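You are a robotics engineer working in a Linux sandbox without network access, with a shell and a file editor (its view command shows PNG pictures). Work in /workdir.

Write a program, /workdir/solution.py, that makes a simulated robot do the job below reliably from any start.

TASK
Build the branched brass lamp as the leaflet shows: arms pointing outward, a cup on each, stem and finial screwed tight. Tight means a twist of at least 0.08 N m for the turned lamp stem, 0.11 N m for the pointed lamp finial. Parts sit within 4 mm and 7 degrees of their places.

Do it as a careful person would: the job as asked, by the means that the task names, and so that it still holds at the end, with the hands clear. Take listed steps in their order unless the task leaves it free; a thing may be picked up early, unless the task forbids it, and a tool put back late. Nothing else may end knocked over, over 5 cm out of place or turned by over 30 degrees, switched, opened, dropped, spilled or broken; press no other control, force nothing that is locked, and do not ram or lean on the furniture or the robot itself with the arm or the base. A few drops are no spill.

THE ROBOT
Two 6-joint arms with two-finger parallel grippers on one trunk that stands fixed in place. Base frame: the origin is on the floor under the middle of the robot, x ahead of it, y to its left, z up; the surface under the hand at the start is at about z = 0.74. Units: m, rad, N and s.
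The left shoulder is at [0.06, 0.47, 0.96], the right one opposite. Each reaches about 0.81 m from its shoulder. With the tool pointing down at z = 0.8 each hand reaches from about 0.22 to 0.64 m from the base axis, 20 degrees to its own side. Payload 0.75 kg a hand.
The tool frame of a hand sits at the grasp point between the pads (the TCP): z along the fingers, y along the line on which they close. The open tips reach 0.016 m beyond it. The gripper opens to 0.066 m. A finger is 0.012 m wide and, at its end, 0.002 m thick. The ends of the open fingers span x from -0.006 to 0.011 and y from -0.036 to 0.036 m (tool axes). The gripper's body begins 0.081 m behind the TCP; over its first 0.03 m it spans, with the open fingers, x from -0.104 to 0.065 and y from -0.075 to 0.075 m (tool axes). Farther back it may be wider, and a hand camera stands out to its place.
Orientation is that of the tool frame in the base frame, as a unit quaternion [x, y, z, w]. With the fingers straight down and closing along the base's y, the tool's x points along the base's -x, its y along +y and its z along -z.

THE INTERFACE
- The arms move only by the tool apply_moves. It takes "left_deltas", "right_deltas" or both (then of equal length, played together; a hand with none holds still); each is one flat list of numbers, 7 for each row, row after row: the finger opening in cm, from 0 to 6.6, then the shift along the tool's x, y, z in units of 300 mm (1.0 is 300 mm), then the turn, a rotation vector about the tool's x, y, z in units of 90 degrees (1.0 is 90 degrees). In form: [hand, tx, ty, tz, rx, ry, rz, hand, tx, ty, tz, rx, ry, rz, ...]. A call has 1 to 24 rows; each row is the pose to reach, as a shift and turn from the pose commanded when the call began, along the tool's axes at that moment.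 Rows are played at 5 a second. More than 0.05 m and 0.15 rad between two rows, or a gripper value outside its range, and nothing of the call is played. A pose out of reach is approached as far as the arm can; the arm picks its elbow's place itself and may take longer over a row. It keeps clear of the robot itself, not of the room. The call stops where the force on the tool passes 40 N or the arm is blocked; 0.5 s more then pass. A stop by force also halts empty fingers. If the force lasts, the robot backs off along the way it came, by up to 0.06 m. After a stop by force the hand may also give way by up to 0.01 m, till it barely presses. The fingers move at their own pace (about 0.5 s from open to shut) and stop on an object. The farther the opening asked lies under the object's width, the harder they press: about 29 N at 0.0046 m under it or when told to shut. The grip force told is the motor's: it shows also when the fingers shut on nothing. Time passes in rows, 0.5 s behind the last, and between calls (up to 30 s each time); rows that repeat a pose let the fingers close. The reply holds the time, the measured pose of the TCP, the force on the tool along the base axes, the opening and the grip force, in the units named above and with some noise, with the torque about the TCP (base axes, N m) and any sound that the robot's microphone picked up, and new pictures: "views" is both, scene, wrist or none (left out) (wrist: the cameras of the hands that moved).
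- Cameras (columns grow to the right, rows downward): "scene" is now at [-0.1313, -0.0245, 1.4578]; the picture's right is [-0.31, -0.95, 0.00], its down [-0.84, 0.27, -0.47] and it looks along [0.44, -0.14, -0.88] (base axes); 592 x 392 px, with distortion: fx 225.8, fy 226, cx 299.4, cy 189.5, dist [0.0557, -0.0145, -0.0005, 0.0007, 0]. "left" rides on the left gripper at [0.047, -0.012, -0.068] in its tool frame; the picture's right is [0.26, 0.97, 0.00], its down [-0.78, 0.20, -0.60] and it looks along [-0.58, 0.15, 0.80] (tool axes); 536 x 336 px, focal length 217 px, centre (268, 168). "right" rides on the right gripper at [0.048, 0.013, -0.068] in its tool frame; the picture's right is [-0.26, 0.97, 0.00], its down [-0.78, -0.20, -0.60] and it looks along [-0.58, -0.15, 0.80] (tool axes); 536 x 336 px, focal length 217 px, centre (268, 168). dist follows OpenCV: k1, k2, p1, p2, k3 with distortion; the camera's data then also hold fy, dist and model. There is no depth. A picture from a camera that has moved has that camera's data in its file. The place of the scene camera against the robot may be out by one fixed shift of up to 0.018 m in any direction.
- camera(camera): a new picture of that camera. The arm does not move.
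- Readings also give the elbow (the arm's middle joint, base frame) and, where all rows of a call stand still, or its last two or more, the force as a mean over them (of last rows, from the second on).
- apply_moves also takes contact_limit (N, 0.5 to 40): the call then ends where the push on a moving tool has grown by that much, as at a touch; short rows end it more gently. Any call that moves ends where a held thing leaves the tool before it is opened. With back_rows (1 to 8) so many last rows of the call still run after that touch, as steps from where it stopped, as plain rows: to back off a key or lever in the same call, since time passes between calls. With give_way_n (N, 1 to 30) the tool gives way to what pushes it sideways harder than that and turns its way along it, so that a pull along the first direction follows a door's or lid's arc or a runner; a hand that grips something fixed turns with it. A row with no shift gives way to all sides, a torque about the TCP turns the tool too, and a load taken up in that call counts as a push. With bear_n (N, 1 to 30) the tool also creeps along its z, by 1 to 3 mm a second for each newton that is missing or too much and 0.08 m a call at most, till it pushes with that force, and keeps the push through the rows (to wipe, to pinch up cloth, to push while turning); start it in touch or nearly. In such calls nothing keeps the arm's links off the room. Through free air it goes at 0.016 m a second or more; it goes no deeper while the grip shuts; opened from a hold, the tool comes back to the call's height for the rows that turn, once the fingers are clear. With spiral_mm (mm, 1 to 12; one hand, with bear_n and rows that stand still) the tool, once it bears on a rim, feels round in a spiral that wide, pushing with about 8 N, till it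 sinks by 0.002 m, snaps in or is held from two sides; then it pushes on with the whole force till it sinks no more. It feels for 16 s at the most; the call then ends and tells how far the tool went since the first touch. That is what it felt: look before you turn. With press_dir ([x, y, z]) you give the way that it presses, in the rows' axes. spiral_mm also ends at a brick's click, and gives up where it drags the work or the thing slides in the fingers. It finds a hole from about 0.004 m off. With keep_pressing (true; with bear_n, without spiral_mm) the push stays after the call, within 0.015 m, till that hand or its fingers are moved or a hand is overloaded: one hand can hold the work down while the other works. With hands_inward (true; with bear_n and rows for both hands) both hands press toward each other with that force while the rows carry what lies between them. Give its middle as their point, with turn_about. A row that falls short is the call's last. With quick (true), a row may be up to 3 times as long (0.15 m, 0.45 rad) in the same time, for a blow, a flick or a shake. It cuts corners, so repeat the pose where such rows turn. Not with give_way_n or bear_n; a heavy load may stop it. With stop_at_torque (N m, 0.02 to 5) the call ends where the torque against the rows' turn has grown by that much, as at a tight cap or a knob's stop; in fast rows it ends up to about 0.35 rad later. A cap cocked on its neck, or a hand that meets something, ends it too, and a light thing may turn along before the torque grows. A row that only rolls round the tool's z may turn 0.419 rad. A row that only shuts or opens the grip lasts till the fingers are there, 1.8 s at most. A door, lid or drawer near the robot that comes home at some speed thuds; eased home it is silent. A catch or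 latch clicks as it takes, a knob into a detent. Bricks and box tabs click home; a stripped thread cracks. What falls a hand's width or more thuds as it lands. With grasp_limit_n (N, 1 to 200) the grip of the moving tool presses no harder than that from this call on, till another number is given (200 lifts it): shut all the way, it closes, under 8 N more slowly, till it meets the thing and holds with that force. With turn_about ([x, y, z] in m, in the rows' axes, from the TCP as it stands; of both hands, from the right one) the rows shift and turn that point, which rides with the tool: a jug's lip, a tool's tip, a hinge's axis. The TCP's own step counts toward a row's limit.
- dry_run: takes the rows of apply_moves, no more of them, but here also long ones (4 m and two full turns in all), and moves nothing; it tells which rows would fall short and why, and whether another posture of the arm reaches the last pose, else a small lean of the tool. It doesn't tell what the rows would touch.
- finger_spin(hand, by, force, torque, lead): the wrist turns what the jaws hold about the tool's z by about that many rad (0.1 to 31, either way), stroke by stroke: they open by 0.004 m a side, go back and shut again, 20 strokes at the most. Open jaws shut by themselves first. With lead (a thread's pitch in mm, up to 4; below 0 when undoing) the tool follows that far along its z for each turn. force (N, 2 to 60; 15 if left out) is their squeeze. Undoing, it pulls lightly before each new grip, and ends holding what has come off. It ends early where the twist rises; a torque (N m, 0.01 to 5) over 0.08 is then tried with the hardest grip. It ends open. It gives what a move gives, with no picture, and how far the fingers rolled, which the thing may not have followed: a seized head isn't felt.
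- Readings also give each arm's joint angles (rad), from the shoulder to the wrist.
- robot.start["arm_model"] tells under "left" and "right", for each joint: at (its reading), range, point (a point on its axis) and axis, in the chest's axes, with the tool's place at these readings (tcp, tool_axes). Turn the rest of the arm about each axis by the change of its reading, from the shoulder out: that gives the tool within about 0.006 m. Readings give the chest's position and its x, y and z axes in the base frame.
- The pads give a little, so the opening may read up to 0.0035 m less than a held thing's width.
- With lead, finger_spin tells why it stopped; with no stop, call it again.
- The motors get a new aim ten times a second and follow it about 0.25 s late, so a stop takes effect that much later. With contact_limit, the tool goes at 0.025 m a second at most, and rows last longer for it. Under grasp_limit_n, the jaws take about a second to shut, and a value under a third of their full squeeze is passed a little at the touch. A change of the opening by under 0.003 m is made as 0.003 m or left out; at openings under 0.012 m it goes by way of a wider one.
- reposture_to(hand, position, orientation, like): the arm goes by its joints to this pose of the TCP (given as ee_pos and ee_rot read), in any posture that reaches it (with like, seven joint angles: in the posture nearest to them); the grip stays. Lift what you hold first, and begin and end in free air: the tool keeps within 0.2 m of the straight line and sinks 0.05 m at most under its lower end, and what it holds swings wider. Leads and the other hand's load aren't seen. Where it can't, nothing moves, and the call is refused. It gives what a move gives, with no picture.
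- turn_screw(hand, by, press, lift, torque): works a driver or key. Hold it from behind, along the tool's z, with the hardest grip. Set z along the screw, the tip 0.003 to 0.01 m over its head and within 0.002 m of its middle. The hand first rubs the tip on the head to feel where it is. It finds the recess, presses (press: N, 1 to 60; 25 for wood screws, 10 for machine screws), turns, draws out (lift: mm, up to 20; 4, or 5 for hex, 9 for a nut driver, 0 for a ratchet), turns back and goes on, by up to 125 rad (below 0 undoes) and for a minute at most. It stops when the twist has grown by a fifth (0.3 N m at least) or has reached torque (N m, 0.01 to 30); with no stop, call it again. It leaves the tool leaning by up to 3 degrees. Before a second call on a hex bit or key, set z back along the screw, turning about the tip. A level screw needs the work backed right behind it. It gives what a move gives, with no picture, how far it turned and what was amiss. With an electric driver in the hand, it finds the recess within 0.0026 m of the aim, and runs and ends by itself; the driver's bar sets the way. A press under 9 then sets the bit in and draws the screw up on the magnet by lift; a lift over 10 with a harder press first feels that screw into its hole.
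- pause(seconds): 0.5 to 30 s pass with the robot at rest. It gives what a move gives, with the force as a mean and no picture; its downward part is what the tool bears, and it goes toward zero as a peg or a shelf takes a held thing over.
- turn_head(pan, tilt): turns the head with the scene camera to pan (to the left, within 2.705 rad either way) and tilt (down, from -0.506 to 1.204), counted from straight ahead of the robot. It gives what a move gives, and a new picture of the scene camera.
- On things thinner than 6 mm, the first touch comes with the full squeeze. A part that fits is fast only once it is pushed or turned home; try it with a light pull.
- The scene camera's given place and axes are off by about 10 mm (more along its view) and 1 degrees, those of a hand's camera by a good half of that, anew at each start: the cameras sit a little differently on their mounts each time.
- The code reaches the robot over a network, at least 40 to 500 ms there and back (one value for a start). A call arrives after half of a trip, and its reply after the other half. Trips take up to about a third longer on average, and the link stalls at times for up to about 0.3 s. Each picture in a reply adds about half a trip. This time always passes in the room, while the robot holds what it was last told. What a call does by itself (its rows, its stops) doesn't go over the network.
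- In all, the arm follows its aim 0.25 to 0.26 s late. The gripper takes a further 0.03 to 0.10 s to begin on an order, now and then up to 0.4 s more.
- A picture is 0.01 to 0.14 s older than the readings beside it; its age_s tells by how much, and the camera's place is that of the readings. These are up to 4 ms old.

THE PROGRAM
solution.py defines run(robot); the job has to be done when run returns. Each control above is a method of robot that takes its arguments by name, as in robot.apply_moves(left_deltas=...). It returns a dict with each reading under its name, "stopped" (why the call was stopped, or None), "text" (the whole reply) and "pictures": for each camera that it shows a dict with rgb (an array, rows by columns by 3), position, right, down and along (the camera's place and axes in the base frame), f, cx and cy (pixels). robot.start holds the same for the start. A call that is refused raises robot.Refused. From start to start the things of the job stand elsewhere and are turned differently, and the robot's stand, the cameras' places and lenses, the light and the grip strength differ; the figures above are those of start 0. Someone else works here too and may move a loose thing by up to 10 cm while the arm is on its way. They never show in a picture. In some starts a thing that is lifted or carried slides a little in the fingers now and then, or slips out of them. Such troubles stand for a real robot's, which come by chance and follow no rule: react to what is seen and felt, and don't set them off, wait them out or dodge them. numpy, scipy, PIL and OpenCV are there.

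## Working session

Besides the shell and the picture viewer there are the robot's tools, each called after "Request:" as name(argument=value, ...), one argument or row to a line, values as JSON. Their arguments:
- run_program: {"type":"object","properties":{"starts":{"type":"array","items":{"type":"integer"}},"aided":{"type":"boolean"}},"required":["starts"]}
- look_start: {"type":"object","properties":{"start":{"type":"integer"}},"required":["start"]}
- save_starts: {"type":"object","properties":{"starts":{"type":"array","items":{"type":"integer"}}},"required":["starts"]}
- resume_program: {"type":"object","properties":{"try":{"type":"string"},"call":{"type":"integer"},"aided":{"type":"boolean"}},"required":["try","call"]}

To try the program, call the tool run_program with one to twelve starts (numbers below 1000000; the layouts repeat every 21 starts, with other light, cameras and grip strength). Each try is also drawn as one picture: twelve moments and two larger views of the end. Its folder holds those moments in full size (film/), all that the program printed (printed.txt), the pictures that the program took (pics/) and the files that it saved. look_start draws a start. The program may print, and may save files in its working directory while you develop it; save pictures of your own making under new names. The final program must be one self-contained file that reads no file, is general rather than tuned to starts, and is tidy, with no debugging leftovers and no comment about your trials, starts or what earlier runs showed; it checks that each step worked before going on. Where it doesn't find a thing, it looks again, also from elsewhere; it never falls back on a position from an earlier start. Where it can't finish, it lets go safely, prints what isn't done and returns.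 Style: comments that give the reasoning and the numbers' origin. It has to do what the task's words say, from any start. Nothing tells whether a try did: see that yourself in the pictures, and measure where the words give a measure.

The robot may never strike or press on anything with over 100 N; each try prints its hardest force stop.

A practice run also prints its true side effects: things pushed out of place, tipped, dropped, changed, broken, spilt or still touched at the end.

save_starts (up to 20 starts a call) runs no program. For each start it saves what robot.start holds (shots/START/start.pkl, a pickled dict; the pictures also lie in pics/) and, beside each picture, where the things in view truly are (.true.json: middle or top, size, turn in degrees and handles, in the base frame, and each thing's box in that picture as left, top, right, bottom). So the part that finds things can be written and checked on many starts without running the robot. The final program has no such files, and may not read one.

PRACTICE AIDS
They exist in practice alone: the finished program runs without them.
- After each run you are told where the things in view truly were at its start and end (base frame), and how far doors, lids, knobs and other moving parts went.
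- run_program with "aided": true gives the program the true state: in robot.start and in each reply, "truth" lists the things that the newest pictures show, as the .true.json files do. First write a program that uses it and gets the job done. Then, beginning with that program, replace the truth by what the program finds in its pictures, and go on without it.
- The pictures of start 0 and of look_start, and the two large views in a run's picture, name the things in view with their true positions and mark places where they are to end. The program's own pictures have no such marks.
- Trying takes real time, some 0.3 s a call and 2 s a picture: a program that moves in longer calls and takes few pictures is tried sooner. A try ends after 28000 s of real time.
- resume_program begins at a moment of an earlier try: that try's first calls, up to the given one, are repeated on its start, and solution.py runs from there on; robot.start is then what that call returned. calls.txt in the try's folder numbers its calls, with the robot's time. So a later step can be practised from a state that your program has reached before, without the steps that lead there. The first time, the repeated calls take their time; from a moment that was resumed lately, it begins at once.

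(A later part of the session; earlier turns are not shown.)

```bash
cd /workdir/dev; cat p4_see.py
```

```text
# ----------------------------------------------------------------------------
# Fitting shapes to a hand camera's picture
# ----------------------------------------------------------------------------

class Picture:
    """A picture, prepared for finding edges. `free` marks what the fingers don't cover."""

    def __init__(self, shot):
        self.focal, self.centre = shot["f"], np.array([shot["cx"], shot["cy"]]) - 0.5
        self.soft = cv2.GaussianBlur(shot["rgb"].astype(np.float32), (0, 0), 0.7)
        self.free = np.ones(self.soft.shape[:2], bool)
        # Ratios of colours hardly change with the light. Yellowness reads about 0.05 on the table,
        # 0.25 on the trays and 0.5 or more on brass; the fingers are dark and not reddish.
        red, green, blue = np.log(self.soft + 12).transpose(2, 0, 1)
        yellow, light = 2 * green - red - blue, self.soft.mean(2)
        self.features = np.stack([np.sqrt(light + 4) / 8, 1.2 * yellow, 0.6 * (blue - red)], -1)
        self.tints = {"brass": np.clip((yellow - 0.2) / 0.3, 0, 1), "wood": np.clip((yellow - 0.1) / 0.12, 0, 1),
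                      "dark": np.clip((0.45 - red + blue) / 0.2, 0, 1) * np.clip((140 - light) / 40, 0, 1)}
        # How strongly an edge runs in each of 8 directions, once sharp and once spread for coarse searches.
        dx, dy = (cv2.Sobel(self.features, cv2.CV_32F, *order) / 8 for order in ((1, 0), (0, 1)))
        across = [np.linalg.norm(dx * float(np.cos(a)) + dy * float(np.sin(a)), axis=2) for a in np.arange(8) * np.pi / 8]
        ridges = [np.clip((across[k] - across[k - 4] - 0.008) / 0.04, 0, 1) for k in range(8)]
        self.ridges = [np.array([cv2.GaussianBlur(cv2.dilate(r, np.ones((wide, wide))), (0, 0), blur) for r in ridges])
                       for wide, blur in ((1, 0.8), (3, 2.0))]

    def project(self, points):
        return points[..., :2] / np.maximum(points[..., 2:], 4 * MM) * self.focal + self.centre

    def cells(self, pixels):
        """Row and column of each pixel, and whether it is in the picture and not covered."""
        rows, columns = self.free.shape
        u, v = np.moveaxis(np.rint(pixels).astype(int), -1, 0)
        cell = np.clip(v, 0, rows - 1), np.clip(u, 0, columns - 1)
        return cell, (u > 2) & (u < columns - 3) & (v > 2) & (v < rows - 3) & self.free[cell]

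    def covered(self, shapes, margin):
        """The pixels that these (shape, pose in the camera's frame) cover."""
        mask = np.zeros(self.free.shape, np.uint8)
        for shape, T in shapes:
            for rings in shape.stacks:
                points = carry(T, rings.reshape(-1, 3))
                if points[:, 2].max() > 10 * MM:
                    cv2.fillConvexPoly(mask, cv2.convexHull(np.rint(self.project(points)).astype(np.int32)), 1)
        return cv2.dilate(mask, np.ones((2 * margin + 1,) * 2)) > 0

    def seek(self, pixels, normals, reach):
        """How far along its normal the best edge lies from each pixel, and how clear that edge is (0 to 1)."""
        steps = np.arange(-reach - 2, reach + 2.1, 0.5)
        beside = np.array([-1, 0, 1])[:, None] * (normals[:, ::-1] * [1, -1])[:, None, None]
        grid = (pixels[:, None, None] + steps[:, None, None] * normals[:, None, None] + beside).astype(np.float32)

        def change(image):
            values = cv2.remap(image, grid.reshape(len(grid), -1, 2), None, cv2.INTER_LINEAR, borderMode=cv2.BORDER_REPLICATE)
            values = values.reshape(*grid.shape[:3], 3).mean(2)
            return values[:, 2:] - values[:, :-2]

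        steps, each = steps[1:-1], np.arange(len(pixels))
        slope = np.linalg.norm(change(self.features), axis=2)
        peaks = (slope[:, 3:-3] >= slope[:, 2:-4]) & (slope[:, 3:-3] > slope[:, 4:-2])
        merit = np.minimum(slope[:, 3:-3], 0.15) * peaks * np.exp(-0.5 * (steps[3:-3] / (0.6 * reach)) ** 2)
        k = merit.argmax(1) + 3
        clear = np.clip((slope[each, k] - 0.02) / 0.06, 0, 1) * (merit.max(1) > 0)
        # Logarithms pull an edge toward its dark side, so its exact place is taken from the plain colours.
        near = change(self.soft)[each[:, None], k[:, None] + np.arange(-3, 4)]
        near = (near * unit(near[:, 3:4])).sum(2)
        j = near[:, 1:-1].argmax(1) + 1
        a, b, c = near[each, j - 1], near[each, j], near[each, j + 1]
        return steps[k + j - 3] + np.clip(0.25 * (a - c) / np.minimum(a - 2 * b + c, -1e-9), -0.5, 0.5), clear


class Outline:
    """The edge points of a shape at pose T in the camera's frame that neither it nor the others hide."""

    def __init__(self, picture, shape, T, others):
        points, along, outward, rim = shape.contour(inverse(T)[:3, 3], 3 / picture.focal)
        seen = picture.cells(picture.project(carry(T, points)))[1] & (carry(T, points)[:, 2] > 20 * MM)
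        if shape.tint == "dark":
            seen &= rim & (points[:, 2] > -19 * MM)
        for other, U in ((shape, T), *others):
            seen[seen] = ~other.hides(inverse(U)[:3, 3], carry(inverse(U) @ T, points[seen]))
        self.picture, self.shape, self.T = picture, shape, T
        self.points, self.rim = points[seen], rim[seen]
        ahead = carry(T, self.points)
        plane = np.cross(ahead, along[seen] @ T[:3, :3].T)
        plane *= np.where((plane @ T[:3, :3] * outward[seen]).sum(1) < 0, -1, 1)[:, None]
        plane /= np.linalg.norm(plane[:, :2], axis=1, keepdims=True) + 1e-15
        self.pixels, self.normals = picture.project(ahead), plane[:, :2]
        # By how many pixels each point crosses its edge for a shift and turn of the shape in its own frame.
        pull = plane @ T[:3, :3] * picture.focal / ahead[:, 2:]
        self.slopes = np.c_[pull, np.cross(self.points, pull) * [1, 1, shape.period > 0]]

    def scores(self, twists, coarse):
        """How well the outline, moved by each twist, lies on edges with the shape's colour on their inner side."""
        some = slice(None, None, len(self.points) // 130 + 1)
        points, normals, picture = self.points[some], self.normals[some], self.picture
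        turns = twists[:, None, 3:] * [1, 1, self.shape.period > 0]
        pixels = picture.project(carry(self.T, points + twists[:, None, :3] + np.cross(turns, points)))
        cell, free = picture.cells(pixels)
        direction = np.rint(np.arctan2(normals[:, 1], normals[:, 0]) / np.pi * 8).astype(int) % 8
        inner, outer = (picture.tints[self.shape.tint][picture.cells(pixels + side * (2 + 2 * coarse) * normals)[0]]
                        for side in (-1, 1))
        return ((picture.ridges[int(coarse)][(direction, *cell)] + (inner - outer) * self.rim[some]) * free).mean(1)


class Fit:
    """Where a shape is in a picture, given a guess T with covariance `doubt` (in the shape's frame).
    `match` is the share of its outline that lies on edges; `weight` and `pull` are the curvature and
    slope of the misfit at the found pose."""

    def __init__(self, picture, shape, T, doubt, others=(), seed=0):
        self.T, self.match, self.count = T, 0.0, 0
        line = Outline(picture, shape, T, others)
        if len(line.points) < 20:
            return
        self.T = T @ twist(self.search(line, doubt, seed))
        prior = np.linalg.inv(4 * doubt + 1e-9 * np.eye(6))
        for reach in (4, 3, 2, 2):
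            line = Outline(picture, shape, self.T, others)
            if len(line.points) < 20:
                return
            gaps, clear = picture.seek(line.pixels, line.normals, reach)
            # Blur and glare swell or shrink a whole silhouette by some 0.3 pixels: a seventh unknown.
            slopes, step = np.c_[line.slopes, line.rim], np.zeros(7)
            known = np.pad(prior, (0, 1)) + np.diag([0] * 6 + [1 / 0.3**2])
            astray = np.r_[prior @ untwist(inverse(T) @ self.T), 0]
            for _ in range(5):
                trust = clear / (1 + ((gaps - slopes @ step) / (0.3 * reach)) ** 2)
                # Neighbouring points err alike, so an outline counts as 60 points of 0.7 pixels at most.
                # A tray's wall has faint edges some 2 pixels apart, which are easily taken for each other.
                trust *= min(1, 60 / (trust.sum() + 1e-9)) / (2.5 if shape.tint == "wood" else 0.7) ** 2
                weight, pull = slopes.T * trust @ slopes, slopes.T * trust @ gaps
                step = np.linalg.solve(weight + known, pull - astray)
            self.T = self.T @ twist(step[:6])
        swell = weight[:6, 6] / (weight[6, 6] + known[6, 6])
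        self.weight = weight[:6, :6] - np.outer(swell, weight[6, :6])
        self.pull = pull[:6] - swell * pull[6] - self.weight @ step[:6]
        self.match = np.mean(clear * (abs(gaps - slopes @ step) < 1))
        self.count = len(line.points)

    @staticmethod
    def search(line, doubt, seed):
        """Tries twists drawn from the doubt, then ever closer round the best ones."""
        values, axes = np.linalg.eigh(doubt)
        spread = axes * np.sqrt(np.maximum(values, 0))
        pixels = np.sqrt(np.mean(np.sum((line.slopes @ spread) ** 2, 1)))
        chance, best, scale = np.random.default_rng(seed), np.zeros((1, 6)), 1.3
        while pixels * scale > 0.6:
            tried = np.r_[best, best[np.arange(1200) % len(best)] + scale * chance.normal(size=(1200, 6))]
            merit = line.scores(tried @ spread.T, pixels * scale > 3) - 0.004 * (tried**2).sum(1)
            best, scale = tried[np.argsort(-merit)[:10]], scale * 0.45
        return spread @ best[0]


# Brass matches 0.65 to 1 of its outline, a tray with its faint edges 0.45 to 0.85, and bare table under 0.3.
MATCHED = {"brass": 0.6, "wood": 0.43, "dark": 0.45}
FAINT = 0.47  # brass that lies on its side mirrors the wood round it; this is enough where the colour agrees too
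FOUND = 0.6  # a wide search has more chances to err, so it asks this much even of a tray
SURE = 0.78  # no wrong pose matches as well as this


def best_fit(picture, shape, T, doubt, others):
    """A fit that isn't sure is tried again. The foot, a cup or the dish matches fairly at any turn, so other turns are tried too."""
    fit = Fit(picture, shape, T, doubt, others)
    for seed in (1, 2, 3):
        if fit.count and fit.match < SURE:
            fit = max(fit, Fit(picture, shape, T, doubt, others, seed), key=lambda fit: fit.match)
    if 0 < shape.period < np.pi and 0.3 < fit.match < SURE and fit.count > (50 if shape.round else 120):
        other = max((Fit(picture, shape, fit.T @ upright([0, 0, 0], yaw), spread(1, 1, 0.5, 4), others)
                     for yaw in np.arange(-shape.period / 2, shape.period / 2, 10 * DEG)), key=lambda fit: fit.match)
        if other.match > max(fit.match + 0.06, FOUND):
            return other
    return fit


def placed(points, poses):
    return points @ np.swapaxes(poses[..., :3, :3], -1, -2) + poses[..., None, :3, 3]


def distinct(shape, poses, merit, count):
    """The best few poses with a merit above 0 that differ from each other."""
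    marks, chosen = placed(shape.cloud[:12] * (UP if shape.round else 1), poses), []
    while len(chosen) < count and merit.max() > 0:
        chosen.append(merit.argmax())
        merit[np.linalg.norm(marks - marks[chosen[-1]], axis=2).max(1) < 0.3 * shape.radius] = 0
    return poses[chosen]


def likely_poses(picture, shape, poses, others, count):
    """Of many poses in the camera's frame, a few different ones at which the shape covers most of its
    own colour, leaving out the pixels that other things account for."""
    tint = picture.tints[shape.tint] * ~picture.covered([o for o in others if o[0].tint == shape.tint], 1)
    cell, free = picture.cells(picture.project(placed(shape.cloud[:40], poses)))
    merit = (tint[cell] * free).sum(1) / (free.sum(1) + 6) * (free.mean(1) > 0.7)
    return distinct(shape, poses, merit - 0.3, count)


class View:
    """A picture with its camera's pose and the known things in it. `evidence` is 1 on brass that none
    of these accounts for and -1 where there is no brass; it is about 0 where a part could be hidden."""

    def __init__(self, picture, camera, others):
        self.picture, self.back, self.others = picture, inverse(camera), others
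        brass = cv2.morphologyEx(picture.tints["brass"], cv2.MORPH_CLOSE, np.ones((5, 5)))  # fills in the glare
        self.evidence = cv2.GaussianBlur(2 * brass - 1, (0, 0), 1)
        explained = picture.covered([o for o in others if o[0].tint == "brass"], 2)
        self.evidence[explained] = np.minimum(self.evidence[explained], 0.1)

    def project(self, points):
        return self.picture.project(carry(self.back, points))

    def support(self, points):
        cell, free = self.picture.cells(self.project(points))
        return self.evidence[cell] * free

    def stray(self, spots, reach, chance):
        """Some pixels of stray brass within reach of these spots, and the pixels to a metre there."""
        scale = self.picture.focal / np.linalg.norm(carry(self.back, spots), axis=1).mean()
        pixels = np.argwhere((self.evidence > 0.4) & self.picture.free)[:, ::-1]
        pixels = pixels[cKDTree(self.project(spots)).query(pixels)[0] < reach * scale]
        return chance.permutation(pixels)[:32].astype(np.float32), scale

    def fit(self, shape, T):
        return Fit(self.picture, shape, self.back @ T, along_own_axes(T, spread(2, 2, 4, 4)), self.others)


def strewn_poses(views, shape, middle, farthest, count):
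    """Poses in the room, within 0.2 m of the middle, short of x = farthest and turned any way, at which the shape lies on
    stray brass in all views and covers it: random ones round the likeliest spots, of which the best climb to their peaks."""
    def support(points):
        return np.mean([view.support(points) for view in views], 0) * (points[..., 0] < farthest)

    def merits(poses):
        points = placed(shape.marks, poses)
        merit = support(points).mean(-1) - np.maximum(TABLE - 2 * MM - points[..., 2].min(-1), 0) / (20 * MM)
        for view, (pixels, scale) in zip(views, strays):
            seen = view.project(points).astype(np.float32)
            apart = ((seen**2).sum(-1, keepdims=True) - 2 * seen @ pixels.T).min(-2) + (pixels**2).sum(1)
            merit += (1 / (1 + apart / (shape.radius / 7 * scale) ** 2)).sum(-1) / (len(pixels) + 3) / len(views) * 1.5
        return merit

    chance = np.random.default_rng(0)
    spots = np.c_[middle[:2] + chance.uniform(-0.2, 0.2, (400000, 2)), TABLE + 0.22 * chance.random(400000) ** 2]
    likely = support(spots)
    spots = spots[np.argsort(-likely)[:min(300, (likely > 0.3).sum())]]
    if len(spots) < 5:
        return []
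    strays = [view.stray(spots[:100], shape.radius, chance) for view in views]
    poses = np.tile(np.eye(4), (20000, 1, 1))
    poses[:, :3, :3] = Rotation.from_quat(chance.normal(size=(len(poses), 4))).as_matrix()
    poses[:, :3, 3] = chance.choice(spots, len(poses)) - placed(chance.choice(shape.cloud, (len(poses), 1)), poses)[:, 0]
    poses[::2, 2, 3] += TABLE + 2 * MM - placed(shape.marks, poses[::2])[..., 2].min(-1)  # most things end on the table
    poses = poses[np.argsort(-merits(poses))[:200]]
    for scale in 0.82 ** np.arange(12):
        steps = np.tile(np.eye(4), (20, len(poses), 1, 1))
        moves = chance.normal(size=(19, len(poses), 6)) * scale
        steps[1:, :, :3, :3] = turn(moves[..., 3:].reshape(-1, 3) * 18 * DEG).reshape(19, -1, 3, 3)
        steps[1:, :, :3, 3] = moves[..., :3] * 4 * MM
        tried = poses @ pose(shape.middle) @ steps @ pose(-shape.middle)
        poses = tried[merits(tried).argmax(0), np.arange(len(poses))]
    return [onto_edges(views, shape, T, chance) for T in distinct(shape, poses, merits(poses), count)]


def onto_edges(views, shape, T, chance):
    """Moves a pose by some millimetres and degrees, till its outlines lie on edges in all views together."""
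    for scale in (1, 0.6, 0.3):
        lines = [Outline(view.picture, shape, view.back @ T, view.others) for view in views]
        lines, best = [line for line in lines if len(line.points) >= 20], np.zeros((1, 6))
        for finer in (1, 0.5) if lines else ():
            moves = chance.normal(size=(300, 6)) * np.repeat([2 * MM, 6 * DEG], 3) * scale * finer * [1, 1, 1, 1, 1, not shape.round]
            moves[:, :3] -= np.cross(moves[:, 3:], shape.middle)
            tried = np.r_[best, best[np.arange(300) % len(best)] + moves]
            best = tried[np.argsort(-sum(line.scores(tried, scale * finer > 0.4) for line in lines))[:5]]
        T = T @ twist(best[0])
    return T


def judged(views, shape, T):
    """How well the views show the shape near T, by edges and by colour, and its pose in the view that shows it best."""
    fits = [view.fit(shape, T) for view in views]
    edges = sum(fit.match * fit.count for fit in fits) / (sum(fit.count for fit in fits) + 30)
    colour = np.mean([view.support(carry(T, shape.cloud)) for view in views])
    view, fit = max(zip(views, fits), key=lambda pair: pair[1].match * pair[1].count)
    return edges + 0.3 * colour, inverse(view.back) @ fit.T


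# ----------------------------------------------------------------------------
# What is known of the scene: one Kalman filter over the arms' errors and the things' poses
# ----------------------------------------------------------------------------

def adjoint(T):
    """Carries a small shift and turn from T's frame to its parent's."""
    R = T[:3, :3]
    return np.block([[R, np.cross(T[:3, 3], R.T).T], [np.zeros((3, 3)), R]])


def spread(level, height, tilt, yaw):
    """The covariance of a pose along the room's axes, from deviations in mm and degrees."""
    return np.diag(np.r_[np.array([level, level, height]) * MM, np.array([tilt, tilt, yaw]) * DEG] ** 2)


def standing(level, yaw):
    """The same for a thing that stands flat on the table."""
    return spread(level, 0.3, 0.2, yaw)


def along_own_axes(T, doubt):
    axes = np.kron(np.eye(2), T[:3, :3])
    return axes.T @ doubt @ axes


class Thing:
    """It rests in the room (parent None), on another thing or in a hand; `local` is its pose there, if known."""

    def __init__(self, name, shape):
        self.name, self.shape = name, shape
        self.parent = self.local = self.slots = None

    @property
    def pose(self):
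        return self.local if self.parent is None else self.parent.pose @ self.local

    @property
    def place(self):
        return self.pose[:3, 3]

    def rides_on(self, other):
        return self.parent is other or isinstance(self.parent, Thing) and self.parent.rides_on(other)

    @property
    def known(self):
        return self.local is not None and (not isinstance(self.parent, Thing) or self.parent.known)


JOINT_DOUBT = np.array([2, 1.5, 1.5, 3.5, 2.5, 3.5]) * DEG  # fixed offsets; the tool is told to be 2 to 6 degrees off
FLEX_DOUBT = np.array([0.1, 0.12, 0.12, 0.25, 0.25, 0.25]) * DEG  # what changes with posture and load
MOUNT_DOUBT = np.r_[np.array([3.5, 3.5, 7]) * MM, np.full(3, 0.4 * DEG)]  # a camera on its hand


class Scene:
    """For each arm the state holds joint offsets, flex and the camera's mount; for each thing, its pose."""

    def __init__(self, arms, things):
        self.arms, self.things = arms, things
        blocks = np.arange(18 * len(arms) + 6 * len(things)).reshape(-1, 6)
        self.doubt = np.zeros((blocks.size,) * 2)
        for arm, slots in zip(arms, blocks.reshape(-1, 3, 6)):
            arm.slots = slots
            self.doubt[slots.ravel(), slots.ravel()] = np.r_[JOINT_DOUBT, FLEX_DOUBT, MOUNT_DOUBT] ** 2
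        for thing, slots in zip(things, blocks[3 * len(arms):]):
            thing.slots = slots

    def put(self, thing, parent, T, doubt):
        """Forgets where the thing was, and takes it to be at T (in the room) with this doubt."""
        thing.parent, thing.local = parent, T if parent is None else inverse(parent.pose) @ T
        self.doubt[thing.slots] = self.doubt[:, thing.slots] = 0
        self.loosen(thing, doubt)

    def loosen(self, thing, doubt):
        self.doubt[np.ix_(thing.slots, thing.slots)] += along_own_axes(thing.pose, doubt)

    def sway(self, node):
        """How a hand or thing moves in the room when the state changes."""
        if isinstance(node, Arm):
            moves = np.zeros((6, len(self.doubt)))
            moves[:, node.slots[0]] = moves[:, node.slots[1]] = adjoint(node.pose) @ jacobian(node.side, node.reading + node.offset)
            return moves
        moves = np.zeros((6, len(self.doubt))) if node.parent is None else self.sway(node.parent)
        moves[:, node.slots] += adjoint(node.pose)
        return moves

    def expected(self, arm, node):
        """The pose in this arm's camera, and how it moves in its own frame when the state changes."""
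        camera, moves = arm.pose @ arm.mount, self.sway(node) - self.sway(arm)
        moves[:, arm.slots[2]] -= adjoint(camera)
        return inverse(camera) @ node.pose, adjoint(inverse(node.pose)) @ moves

    def shift(self, change):
        for arm in self.arms:
            offset, flex, mount = change[arm.slots]
            arm.offset, arm.flex, arm.mount = arm.offset + offset + flex, arm.flex + flex, arm.mount @ twist(mount)
        for thing in self.known():
            thing.local = thing.local @ twist(change[thing.slots])

    def learn(self, arm, node, fit):
        """Takes a fit into the state. First errors are large, so the step is linearised three times."""
        total = np.zeros(len(self.doubt))
        for _ in range(3):
            T, moves = self.expected(arm, node)
            gain = self.doubt @ moves.T @ np.linalg.inv(np.eye(6) + fit.weight @ moves @ self.doubt @ moves.T)
            wanted = gain @ (fit.weight @ (untwist(inverse(T) @ fit.T) + moves @ total) + fit.pull)
            self.shift(wanted - total)
            total = wanted
        self.doubt = self.doubt - gain @ fit.weight @ moves @ self.doubt
        self.doubt = (self.doubt + self.doubt.T) / 2

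    def known(self):
        return [thing for thing in self.things if thing.known]

    def around(self, arm, but=None, at=None):
        """The other things in this arm's camera; were that one `at` another pose, its load would be there too."""
        back = inverse(arm.pose @ arm.mount)
        return [(thing.shape, (at @ inverse(but.pose) if at is not None and thing.rides_on(but) else back) @ thing.pose)
                for thing in self.known() if thing is not but]

    def unsettle(self):
        """After trouble, a tenth of the first doubt about the arms comes back, so that a wrong fit can wear off."""
        for arm in self.arms:
            self.doubt[arm.slots.ravel(), arm.slots.ravel()] += (0.1 * np.r_[JOINT_DOUBT, FLEX_DOUBT, MOUNT_DOUBT]) ** 2

    def picture(self, arm, calibrate=False):
        """A new picture. With `calibrate`, the open fingers in it tell how the camera sits on the hand."""
        picture = Picture(arm.snap())
        # Flex found in one posture says ever less about others: it fades over about a radian of travel.
        kept, slots = np.exp(-np.linalg.norm(arm.reading - arm.last_seen)), arm.slots[1]
        arm.last_seen, arm.offset, arm.flex = arm.reading, arm.offset - (1 - kept) * arm.flex, kept * arm.flex
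        self.doubt[slots] *= kept
        self.doubt[:, slots] *= kept
        self.doubt[slots, slots] += (1 - kept**2) * FLEX_DOUBT**2
        fingers = fingers_shape(arm.width)
        if calibrate:
            T, moves = self.expected(arm, arm)
            fit = Fit(picture, fingers, T, moves @ self.doubt @ moves.T)
            if fit.match < MATCHED["dark"]:
                raise Trouble(f"the {arm.side} camera doesn't make out its fingers")
            self.learn(arm, arm, fit)
        picture.free = ~picture.covered([(fingers, inverse(arm.mount))], 4)
        return picture

    def check(self, arm, picture, thing, least=0):
        """Whether the picture shows the thing about where it is believed to be; if so, learns from it."""
        T, moves = self.expected(arm, thing)
        doubt = moves @ self.doubt @ moves.T + spread(0.5, 0.5, 0.3, 0.3)
        others = self.around(arm, thing)
        fit = best_fit(picture, thing.shape, T, doubt, others)
        if fit.match < least or fit.match < MATCHED[thing.shape.tint] and not (
                fit.match > FAINT and View(picture, np.eye(4), others).support(carry(fit.T, thing.shape.cloud)).mean() > 0.4):
            return False
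        step = untwist(inverse(T) @ fit.T)
        turned_by = spread(0, 0, 0, step[5] / DEG * (thing.shape.period < np.pi and abs(step[5]) > 4 * DEG))
        # The fit's own doubt counts too, since a picture says little about some directions.
        if step @ np.linalg.solve(doubt + turned_by + np.linalg.inv(fit.weight + np.linalg.inv(4 * doubt)), step) > 6**2:
            return False
        self.doubt[np.ix_(thing.slots, thing.slots)] += turned_by
        self.learn(arm, thing, fit)
        return True

    def hunt(self, arm, picture, thing, poses):
        """Looks for a thing that stands on the table near all these poses; if it is found, it is put there."""
        camera, tried = arm.pose @ arm.mount, []
        apart = [(other.shape, inverse(camera) @ other.pose) for other in self.known() if other is not thing and not other.rides_on(thing)]
        for T in likely_poses(picture, thing.shape, inverse(camera) @ poses, apart, 12):
            # The arm's errors tilt the table and change its height, which slides the thing along the line of sight.
            U = camera @ T
            moves = adjoint(pose(-U[:3, 3])) @ self.sway(arm)
            unsure = np.diag(moves @ self.doubt @ moves.T + standing(0, 0))
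            sight = np.r_[(U - camera)[:3, 3] / (U - camera)[2, 3], 0, 0, 0]
            wide = along_own_axes(U, spread(5, 0, 0, 7) + np.diag(unsure * [0, 0, 0, 1, 1, 0]) + np.outer(sight, sight) * unsure[2])
            fit = Fit(picture, thing.shape, T, wide, self.around(arm, thing, T))
            tried.append((fit.match * fit.count / (fit.count + 20), T, wide))
        fits = [(best_fit(picture, thing.shape, T, wide, self.around(arm, thing, T)), T)
                for _, T, wide in sorted(tried, key=lambda t: -t[0])[:3]]
        fit, T = max(fits, key=lambda found: found[0].match * found[0].count / (found[0].count + 20), default=(None, None))
        if fit is None or fit.match < FOUND:
            return False
        self.put(thing, None, camera @ T @ upright([0, 0, 0], untwist(inverse(T) @ fit.T)[5]), standing(50, 30))
        self.learn(arm, thing, fit)
        return True
```

```bash
cd /workdir/dev; cat p2_arm.py p5_room.py; cat dbg.py e17.py
```

```text
# ----------------------------------------------------------------------------
# Moving the arms
# ----------------------------------------------------------------------------

class Trouble(Exception):
    """A step did not go as planned; the text says what was seen or felt."""


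class Link:
    """Passes calls to the robot and keeps the newest readings."""

    def __init__(self, robot):
        self.robot = robot
        self.note(robot.start)

    def note(self, reply):
        self.reply, self.joints = reply, {side: read_joints(reply, side) for side in SHOULDER}

    def call(self, name, **arguments):
        try:
            reply = getattr(self.robot, name)(**arguments)
        except self.robot.Refused as refusal:
            raise Trouble(f"{name} was refused: {refusal}")
        if "left_ee_pos" in reply:
            self.note(reply)
        return reply


OPEN = 66 * MM

# A moving joint trails its command by its friction over its stiffness (rad, measured on both arms).
# Commands lead by that much, or a lift would first swing sideways until the shoulder breaks loose.
TRAIL = np.array([2.2, 14.0, 7.5, 3.5, 3.0, 3.0]) * 1e-3
STIFFNESS = np.array([110, 110, 110, 40, 40, 40])  # N m per rad, from the force readings under load


class Arm:
    """One arm. Poses are true ones: the motors' readings plus the offsets that the cameras found."""

    def __init__(self, link, side):
        self.link, self.side = link, side
        self.offset, self.flex = np.zeros(6), np.zeros(6)  # the flex is part of the offset
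        self.command = self.last_seen = self.reading  # the robot doesn't tell its command, so it is tracked here
        self.opening = OPEN
        self.load = 0.0  # the weight that the hand is to bear while it drags something heavy
        shot = link.reply["pictures"][side]
        axes = Rotation.from_matrix(np.transpose([shot["right"], shot["down"], shot["along"]])).as_matrix()
        self.mount = inverse(self.pose) @ pose(shot["position"], axes)

    @property
    def reading(self):
        return self.link.joints[self.side]

    @property
    def pose(self):
        return forward(self.side, self.reading + self.offset)

    @property
    def width(self):
        return self.link.reply[self.side + "_gripper_width"]

    @property
    def push(self):
        """The upward force on the tool, with the joints' friction in it."""
        return self.link.reply[self.side + "_ft_force"][2]

    @property
    def twist(self):
        """The torque against a clockwise turn of an upright hand, with about 0.05 N m of friction in it."""
        return self.link.reply[self.side + "_wrist_torque"][2]

    def sag(self, q):
        return jacobian(self.side, q)[:3].T @ forward(self.side, q)[2, :3] * self.load / STIFFNESS

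    def joints_for(self, T):
        q = backward(self.side, T)
        if q is None or (q - self.offset < JOINT_LOW + 0.03).any() or (q - self.offset > JOINT_HIGH - 0.03).any():
            raise Trouble(f"the {self.side} hand can't reach {np.round(T[:3, 3], 3)}")
        return q - self.offset

    def reaches(self, *poses, bend=0.45):
        """Whether all poses are reached with a bent elbow and wrist; stretched, the arm is hard to steer."""
        try:
            return all(q[2] > bend + 0.2 and q[4] > 0.3 and abs(q[3]) < 2.3 for q in map(self.joints_for, poses))
        except Trouble:
            return False

    def line(self, start, end, step):
        """Joint angles along a straight line; the wrist rolls the way round that its range allows."""
        qa, qb = backward(self.side, start), self.joints_for(end) + self.offset
        roll = SENSE[self.side] * (qb[5] - qa[5])
        roll *= abs(roll) > 1.5
        shift = end[:3, 3] - start[:3, 3]
        swing = turn_of(start[:3, :3].T @ end[:3, :3] @ turn_z(-roll))
        n = int(max(np.linalg.norm(shift) / step, (np.linalg.norm(swing) + abs(roll)) / min(0.11, 8 * step))) + 1
        path = [self.joints_for(pose(start[:3, 3] + shift * f, start[:3, :3] @ turn(swing * f) @ turn_z(roll * f)))
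                for f in np.arange(1, n + 1) / n]
        if min(q[4] for q in path) < 0.15 or abs(np.diff(path, axis=0)).max(initial=0) > 1:
            raise Trouble(f"the {self.side} wrist would have to flip")
        return path

    def apply(self, rows, **options):
        deltas = [float(x) for row in rows for x in (self.opening * 100, *row[:3] / 0.3, *row[3:] / (np.pi / 2))]
        return self.link.call("apply_moves", **{self.side + "_deltas": deltas}, **options)

    def follow(self, path, **options):
        """Plays a path of joint angles, and learns from where the arm ends where its command must lie."""
        start = before = self.reading
        slack, way, commands = np.zeros(6), np.zeros(6), []
        for q in path:
            # A joint is pushed only once its path has gone 2 mrad that way.
            slack = np.clip(slack + q - before, -0.002, 0.002)
            way = np.where(abs(slack) > 0.0019, np.sign(slack), way)
            last, command = commands[-1] if commands else self.command, q + way * TRAIL + (self.sag(q) if self.load else 0)
            # Rows stay under the robot's limits of 0.05 m and 0.15 rad.
            step = untwist(inverse(forward(self.side, last)) @ forward(self.side, command))
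            n = int(max(np.linalg.norm(step[:3]) / 0.045, np.linalg.norm(step[3:]) / 0.14, abs(command - last).max() / 0.2)) + 1
            commands += list(np.linspace(last, command, n + 1)[1:])
            before = q
        for first in range(0, len(commands), 24):
            back = inverse(forward(self.side, self.command))
            part = commands[first:first + 24]
            reply = self.apply([untwist(back @ forward(self.side, q)) for q in part], **options)
            if reply["stopped"]:
                self.command = self.reading
                return reply["stopped"]
            self.command = part[-1]
        if not self.load:
            lead = self.command - self.reading
            moved = (way != 0) & (abs(self.reading - start) + np.ptp(path, axis=0) > 0.008)
            self.command = self.command - 0.8 * (lead - np.where(moved, way * TRAIL, np.clip(lead, -TRAIL, TRAIL)))
        return None

    def move(self, *poses, step=28 * MM):
        """Goes through the poses in straight lines, by `step` a row."""
        path, at = [], self.pose
        for T in poses:
            path += self.line(at, T, step)
            at = T
        stopped = self.follow(path)
        if stopped:
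            raise Trouble(f"the {self.side} arm was stopped: {stopped}")

    def settle(self, goal, rise=15 * MM, within=0.8 * MM, tries=4):
        """Comes to rest at the goal. Small corrections drown in stick and slip, so each try
        backs off by `rise` and runs in again, with every joint coming from the same side."""
        q = self.joints_for(goal)
        away = self.joints_for(raised(goal, rise)) - q
        away[[0, 3, 5]] = 0.008, -0.012, 0.012  # shoulder and forearm come from opposite sides, so their creep cancels
        away[1:3] = np.minimum(away[1:3], -0.012)  # a joint that hardly moved would stick anywhere within its friction
        for _ in range(tries):
            start = forward(self.side, q + away + self.offset)
            stopped = self.follow(self.line(self.pose, start, 15 * MM) + [q + away * f**1.5 for f in (*np.linspace(1, 0, 12), 0)])
            if stopped:
                raise Trouble(f"the {self.side} arm was stopped: {stopped}")
            miss = self.pose[:3, 3] - goal[:3, 3]
            if np.hypot(*miss[:2]) < within and abs(miss[2]) < 2.5 * within:
                break
        return miss

    def creep(self, shift):
        """Goes on slowly from a descent. The joints are pushed that way already, so the command just moves along."""
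        step = self.joints_for(pose(shift) @ self.pose) - self.reading
        n = min(int(np.linalg.norm(shift) / (0.6 * MM)) + 2, 22)
        back = inverse(forward(self.side, self.command))
        stopped = self.apply([untwist(back @ forward(self.side, self.command + step * min(k / n, 1))) for k in range(1, n + 2)])["stopped"]
        self.command = self.reading if stopped else self.command + step

    def relax(self):
        """Takes the command back to where the arm stands, so that it neither pulls nor presses."""
        self.load = 0.0
        for _ in range(2):
            back, commands = inverse(forward(self.side, self.command)), np.linspace(self.command, self.reading, 6)[1:]
            self.command = self.reading
            self.apply([untwist(back @ forward(self.side, q)) for q in commands])

    def grip(self, opening):
        self.opening = opening
        self.apply([np.zeros(6)] * 2)

    def roll(self, by, rate, pitch=0.0, **options):
        """Rolls the wrist alone, by `rate` a row, sinking by `pitch` for each turn. Tells whether it was stopped."""
        n = int(abs(by) / rate) + 1
        rows = [np.array([0, 0, pitch * a / (2 * np.pi), 0, 0, a]) for a in by * np.arange(1, n + 1) / n]
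        if self.apply(rows, **options)["stopped"]:
            self.command = self.reading
            return True
        sunk = backward(self.side, forward(self.side, self.command) @ pose(rows[-1][:3]))
        self.command = np.r_[sunk[:5], self.command[5] + SENSE[self.side] * by]
        return False

    def snap(self):
        """A picture with its readings; the still row lets the arm stop creeping first."""
        return self.apply([np.zeros(6)], views="wrist")["pictures"][self.side]


# ----------------------------------------------------------------------------
# Keeping clear of things
# ----------------------------------------------------------------------------

def hand_boxes(width):
    """The hand as boxes (lower corner, upper corner) in the tool frame."""
    half = width / MM / 2
    finger = [(-4, 9, 0, 4, 9, 16), (-8, 11, 1, 9, -3, 9), (-14, 16, 2, 16, -20, -3), (-27, 21, 3, 22, -70, -20)]
    boxes = [(x0, x1, *sorted([side * (half + y0), side * (half + y1)]), z0, z1)
             for x0, x1, y0, y1, z0, z1 in finger for side in (1, -1)]
    boxes += [(-22, 22, -75, 75, -95, -70),  # the rail that the fingers run on
              (22, 68, -40, 40, -130, -62),  # the camera
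              (-104, 45, -50, 50, -140, -92),  # the motor and its bracket
              (-50, 50, -50, 50, -250, -140)]  # the wrist
    return np.reshape(boxes, (-1, 3, 2)).transpose(0, 2, 1) * MM


class Room:
    """Distances from a hand, and what it holds, to the table and to a cloud of points."""
    FAR = 30 * MM

    def __init__(self, cloud, width, held=None):
        self.cloud = cloud
        self.bodies = [(np.eye(4), hand_boxes(width))]
        if held is not None:
            self.bodies.append((held.local, np.array([[held.shape.low, held.shape.high]])))

    def at(self, T):
        gap = self.FAR
        for local, boxes in self.bodies:
            U = T @ local
            middle, half = boxes.mean(1), (boxes[:, 1] - boxes[:, 0]) / 2
            lowest = (carry(U, middle)[:, 2] - half @ abs(U[2, :3])).min()
            if lowest < TABLE - 3 * MM:
                return lowest - TABLE
            points = carry(inverse(U), self.cloud[self.cloud[:, 2] > lowest - self.FAR])
            points = points[((points > boxes.min((0, 1)) - self.FAR) & (points < boxes.max((0, 1)) + self.FAR)).all(1)]
            outside = abs(points[:, None] - middle) - half
            apart = np.linalg.norm(np.maximum(outside, 0), axis=2) + np.minimum(outside.max(2), 0)
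            gap = min(gap, lowest - TABLE, apart.min(initial=gap))
        return gap


def drawn_in(arm, T):
    """The pose, brought toward the shoulder as far as the arm needs."""
    inward = unit((SHOULDER[arm.side] - T[:3, 3]) * [1, 1, 0])
    for distance in np.arange(0, 0.25, 0.01):
        if arm.reaches(pose(inward * distance) @ T, bend=0.4):
            return pose(inward * distance) @ T
    return T


def best_route(arm, goal, room):
    """The shortest of a few routes (straight, over the top, round by the shoulder's side) that keeps clear."""
    start, best = arm.pose, None
    routes = [[goal]]
    for height in max(start[2, 3], goal[2, 3]) + np.array([0, 0.03, 0.06, 0.1, 0.15]):
        first, last = (drawn_in(arm, raised(T, height - T[2, 3])) for T in (start, goal))
        aside = pose((first + last)[:3, 3] / 2 + 0.1 * unit((SHOULDER[arm.side] - last[:3, 3]) * [1, 1, 0]), first[:3, :3])
        routes += [[first, last, goal], [first, aside, last, goal]]
    # The arm cuts corners and sags by some mm, so a route should be 20 mm clear, or as clear as its ends.
    ends = room.at(start), room.at(goal)
    for route in routes if ends[1] > -3 * MM else ():
        try:
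            path = [forward(arm.side, q + arm.offset) for a, b in zip([start] + route, route) for q in arm.line(a, b, 15 * MM)]
        except Trouble:
            continue
        away = [np.linalg.norm(np.array(path)[:, :3, 3] - T[:3, 3], axis=1) for T in (start, goal)]
        wanted = np.minimum(20 * MM, np.minimum(ends[0] + 0.3 * away[0], ends[1] + 0.3 * away[1]))
        gaps = np.array([room.at(T) for T in path])
        cost = len(path) + 8 * max(0, (wanted - gaps).max()) / MM
        if gaps.min() > min(5 * MM, *ends) - 1.5 * MM and (best is None or cost < best[0]):
            best = cost, route
            if (wanted - gaps).max() < MM:
                break
    if best is None:
        raise Trouble(f"the {arm.side} hand has no free way to {np.round(goal[:3, 3], 3)}")
    return best[1]


import pickle, time, traceback
np.set_printoptions(precision=1,suppress=True,linewidth=170)
_out=print; _F=open('dbg.txt','w')
def print(*a,**k):
    _out(*a,**k,file=_F,flush=True)
    if str(a[0]).startswith(('Trouble','Given','The ','Not fitted')): _out(f'#{len(LOG)}',' '.join(map(str,a))[:130])
LOG=[]; T0=time.process_time(); STATE={}
_call=Link.call
def _logcall(s,name,**k):
    o=_call(s,name,**k); LOG.append((name,k,o)); STATE['truth']=o.get('truth') or STATE.get('truth')
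    ex=[l for l in o['text'].split('\n') if l and not l.startswith(('left','right','time','chest','head','picture','Pic'))]
    if o.get('stopped') or any('sound' in l or 'heard' in l or 'allow' in l or 'short' in l for l in ex): print(f'  #{len(LOG)} {name}',(o.get('stopped') or '')[:70],' | '.join(ex)[:200])
    return o
Link.call=_logcall
_Fit=Fit.__init__
def _fit(s,*a,**k): _Fit(s,*a,**k); STATE['fit']=s; STATE.setdefault('all',[]).append(s)
_best=best_fit
def best_fit(*a): STATE['fit']=_best(*a); return STATE['fit']
Fit.__init__=_fit
KEY={'foot':'foot','stem':'turned','dish':'dish','finial':'finial','arm':'curved','cup':'cup','arm tray':'arm tray','stem tray':'stem tray'}
def truth_of(t):
    c=carry(t.pose,t.shape.middle); L=[x for x in STATE.get('truth') or [] if KEY[t.name.rstrip(' 123')] in x['name']]
    if not L: return ''
    x=min(L,key=lambda x:np.linalg.norm(c-x['centre'])); return f" err{(c-x['centre'])*1e3} tilt {x['tilt']}"+(f" yaw{wrap(bearing(t.pose[:3,0])/DEG-x['yaw']-90,120):.0f}" if t.shape is FOOT else '')
_pic=Scene.picture
def _picture(s,arm,calibrate=False):
    N=arm.mount; STATE['pics']=STATE.get('pics',[]); p=_pic(s,arm,calibrate)
    STATE['pics'].append(dict(call=len(LOG),side=arm.side,width=arm.width,mount=arm.mount,items=[],cam=arm.pose@arm.mount,known={t.name:t.pose for t in s.known()}))
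    print(f"#{len(LOG)} pic{len(STATE['pics'])-1} {arm.side[0]} t{arm.link.reply['time']:.0f} at{arm.pose[:3,3]*1e3} w{arm.width*1e3:.1f} F{arm.link.reply[arm.side+'_ft_force']}",f"mount{untwist(inverse(N)@arm.mount)[:3]*1e3} {STATE['fit'].match:.2f}" if calibrate else '')
    return p
Scene.picture=_picture
def _after(s,arm,t,ok,T,tag):
    f=STATE['fit']; d=untwist(inverse(T)@f.T)*np.repeat([1e3,1/DEG],3) if T is not None else ''
    STATE['pics'][-1]['items'].append((t.name,f.T if tag=='check' or t.local is None else inverse(arm.pose@arm.mount)@t.pose,ok))
    rel=''
    if ok and getattr(t,'base',None) and t.base.known and np.linalg.norm(t.place-t.goal[:3,3])<0.06:
        e=inverse(t.goal)@t.pose; rel=f" SEAT{t.goal[:3,:3].T@t.astray*1e3}{turn_of(e[:3,:3])/DEG if t.shape is ARM else e[:2,2]/DEG}"
    print(f"     {tag} {t.name} {'ok' if ok else 'NO'} m{f.match:.2f} n{f.count} d{d}{truth_of(t) if ok else ''}{rel}")
_check,_hunt=Scene.check,Scene.hunt
def check(s,arm,p,t,*a):
    T=s.expected(arm,t)[0]; ok=_check(s,arm,p,t,*a); _after(s,arm,t,ok,T,'check'); return ok
def hunt(s,arm,p,t,*a):
    STATE['all']=[]; ok=_hunt(s,arm,p,t,*a); STATE['fit']=max(STATE['all']+[STATE['fit']][:not STATE['all']],key=lambda f:f.match*f.count/(f.count+20)); _after(s,arm,t,ok,None,'hunt'); return ok
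Scene.check,Scene.hunt=check,hunt
def traced(cls,name,show=False):
    f=getattr(cls,name)
    def g(s,*a,**k):
        if not show: print(f"== #{len(LOG)} {name}",*[x.name for x in a if isinstance(x,Thing)],f'cpu{time.process_time()-T0:.0f}')
        r=f(s,*a,**k)
        if show: print(f'   {name} ->',r)
        return r
    setattr(cls,name,g)
for n in ('survey','slide','pick','insert','screw','find','search','confirm','deliver','recover','review','lower'):
    if hasattr(Job,n): traced(Job,n)
_tighten=Job.tighten
def tighten(s,arm,part):
    n=len(LOG); r=_tighten(s,arm,part); print('   tighten',r,[o[arm.side+'_wrist_torque'][2] for _,_,o in LOG[n:]]); return r
Job.tighten=tighten
_judged=judged
def judged(views,shape,T):
    m,U=_judged(views,shape,T); STATE.setdefault('judged',[]).append((m,U))
    if m>0.4: print(f'     judged {m:.2f} at{carry(U,shape.middle)*1e3} tilt{np.arccos(np.clip(U[2,2],-1,1))/DEG:.0f}')
    return m,U
_plan=Job.plan
def plan(s,part,takings):
    t=time.process_time(); r=_plan(s,part,takings)
    if r:
        c,arm,g,hand,end,seat=r; ln=lambda H:round(np.arccos(min(1,-H[2,2]))/DEG)
        print(f"   plan {len(takings)} -> {arm.side} cost{c:.0f} grip{part.grips.index(g)} open{g.opening*1e3:.0f} lean {ln(part.pose@hand)}/{ln(end@hand)} to {'table' if seat is None else 'seat' if seat is part.seat else 'spare'} {end[:3,3]*1e3} tilt{np.arccos(np.clip(end[2,2],-1,1))/DEG:.0f} cpu{time.process_time()-t:.1f}")
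    else: print('   plan none of',len(takings))
    return r
Job.plan=plan
def run(robot):
    job=Job(robot); STATE['job']=job
    try: globals().get('main',lambda j:j.run() if hasattr(j,'run') else j.build())(job)
    except Exception: print(traceback.format_exc(limit=-3)[-700:]); _out(traceback.format_exc(limit=-1)[-200:])
    finally:
        print('offsets',job.left.offset/DEG,job.right.offset/DEG,'calls',len(LOG),'pics',len(STATE.get('pics',[])),f'cpu{time.process_time()-T0:.0f}')
        pickle.dump(dict(start=robot.start,log=LOG,pics=STATE.get('pics')),open('dbg.pkl','wb'))

# practice only: lets chosen parts fall on the way to their seats
def main(job):
    rng=np.random.default_rng(int(job.link.reply['left_ee_pos'][0]*1e4+job.link.reply['right_ee_pos'][1]*1e5+time.time())%99991)
    todo=[job.stem,job.branches[rng.integers(3)],job.cups[rng.integers(3)],job.dish,job.finial]
    _insert=job.insert
    def insert(part,spin):
        if part in todo:
            todo.remove(part); arm=part.parent
            goal=drawn_in(arm,raised(part.goal@spin,part.entry+20*MM)@inverse(part.local))
            path=[]; at=arm.pose
            for T in best_route(arm,goal,job.room(arm)): path+=arm.line(at,T,28*MM); at=T
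            arm.follow(path[:1+rng.integers(len(path))]); arm.grip(arm.width+8*MM); arm.grip(0)
            print('Trouble: (practice drop of',part.name,'at',part.place*1e3,')'); raise Trouble('slipped')
        _insert(part,spin)
    job.insert=insert
    job.run()
```

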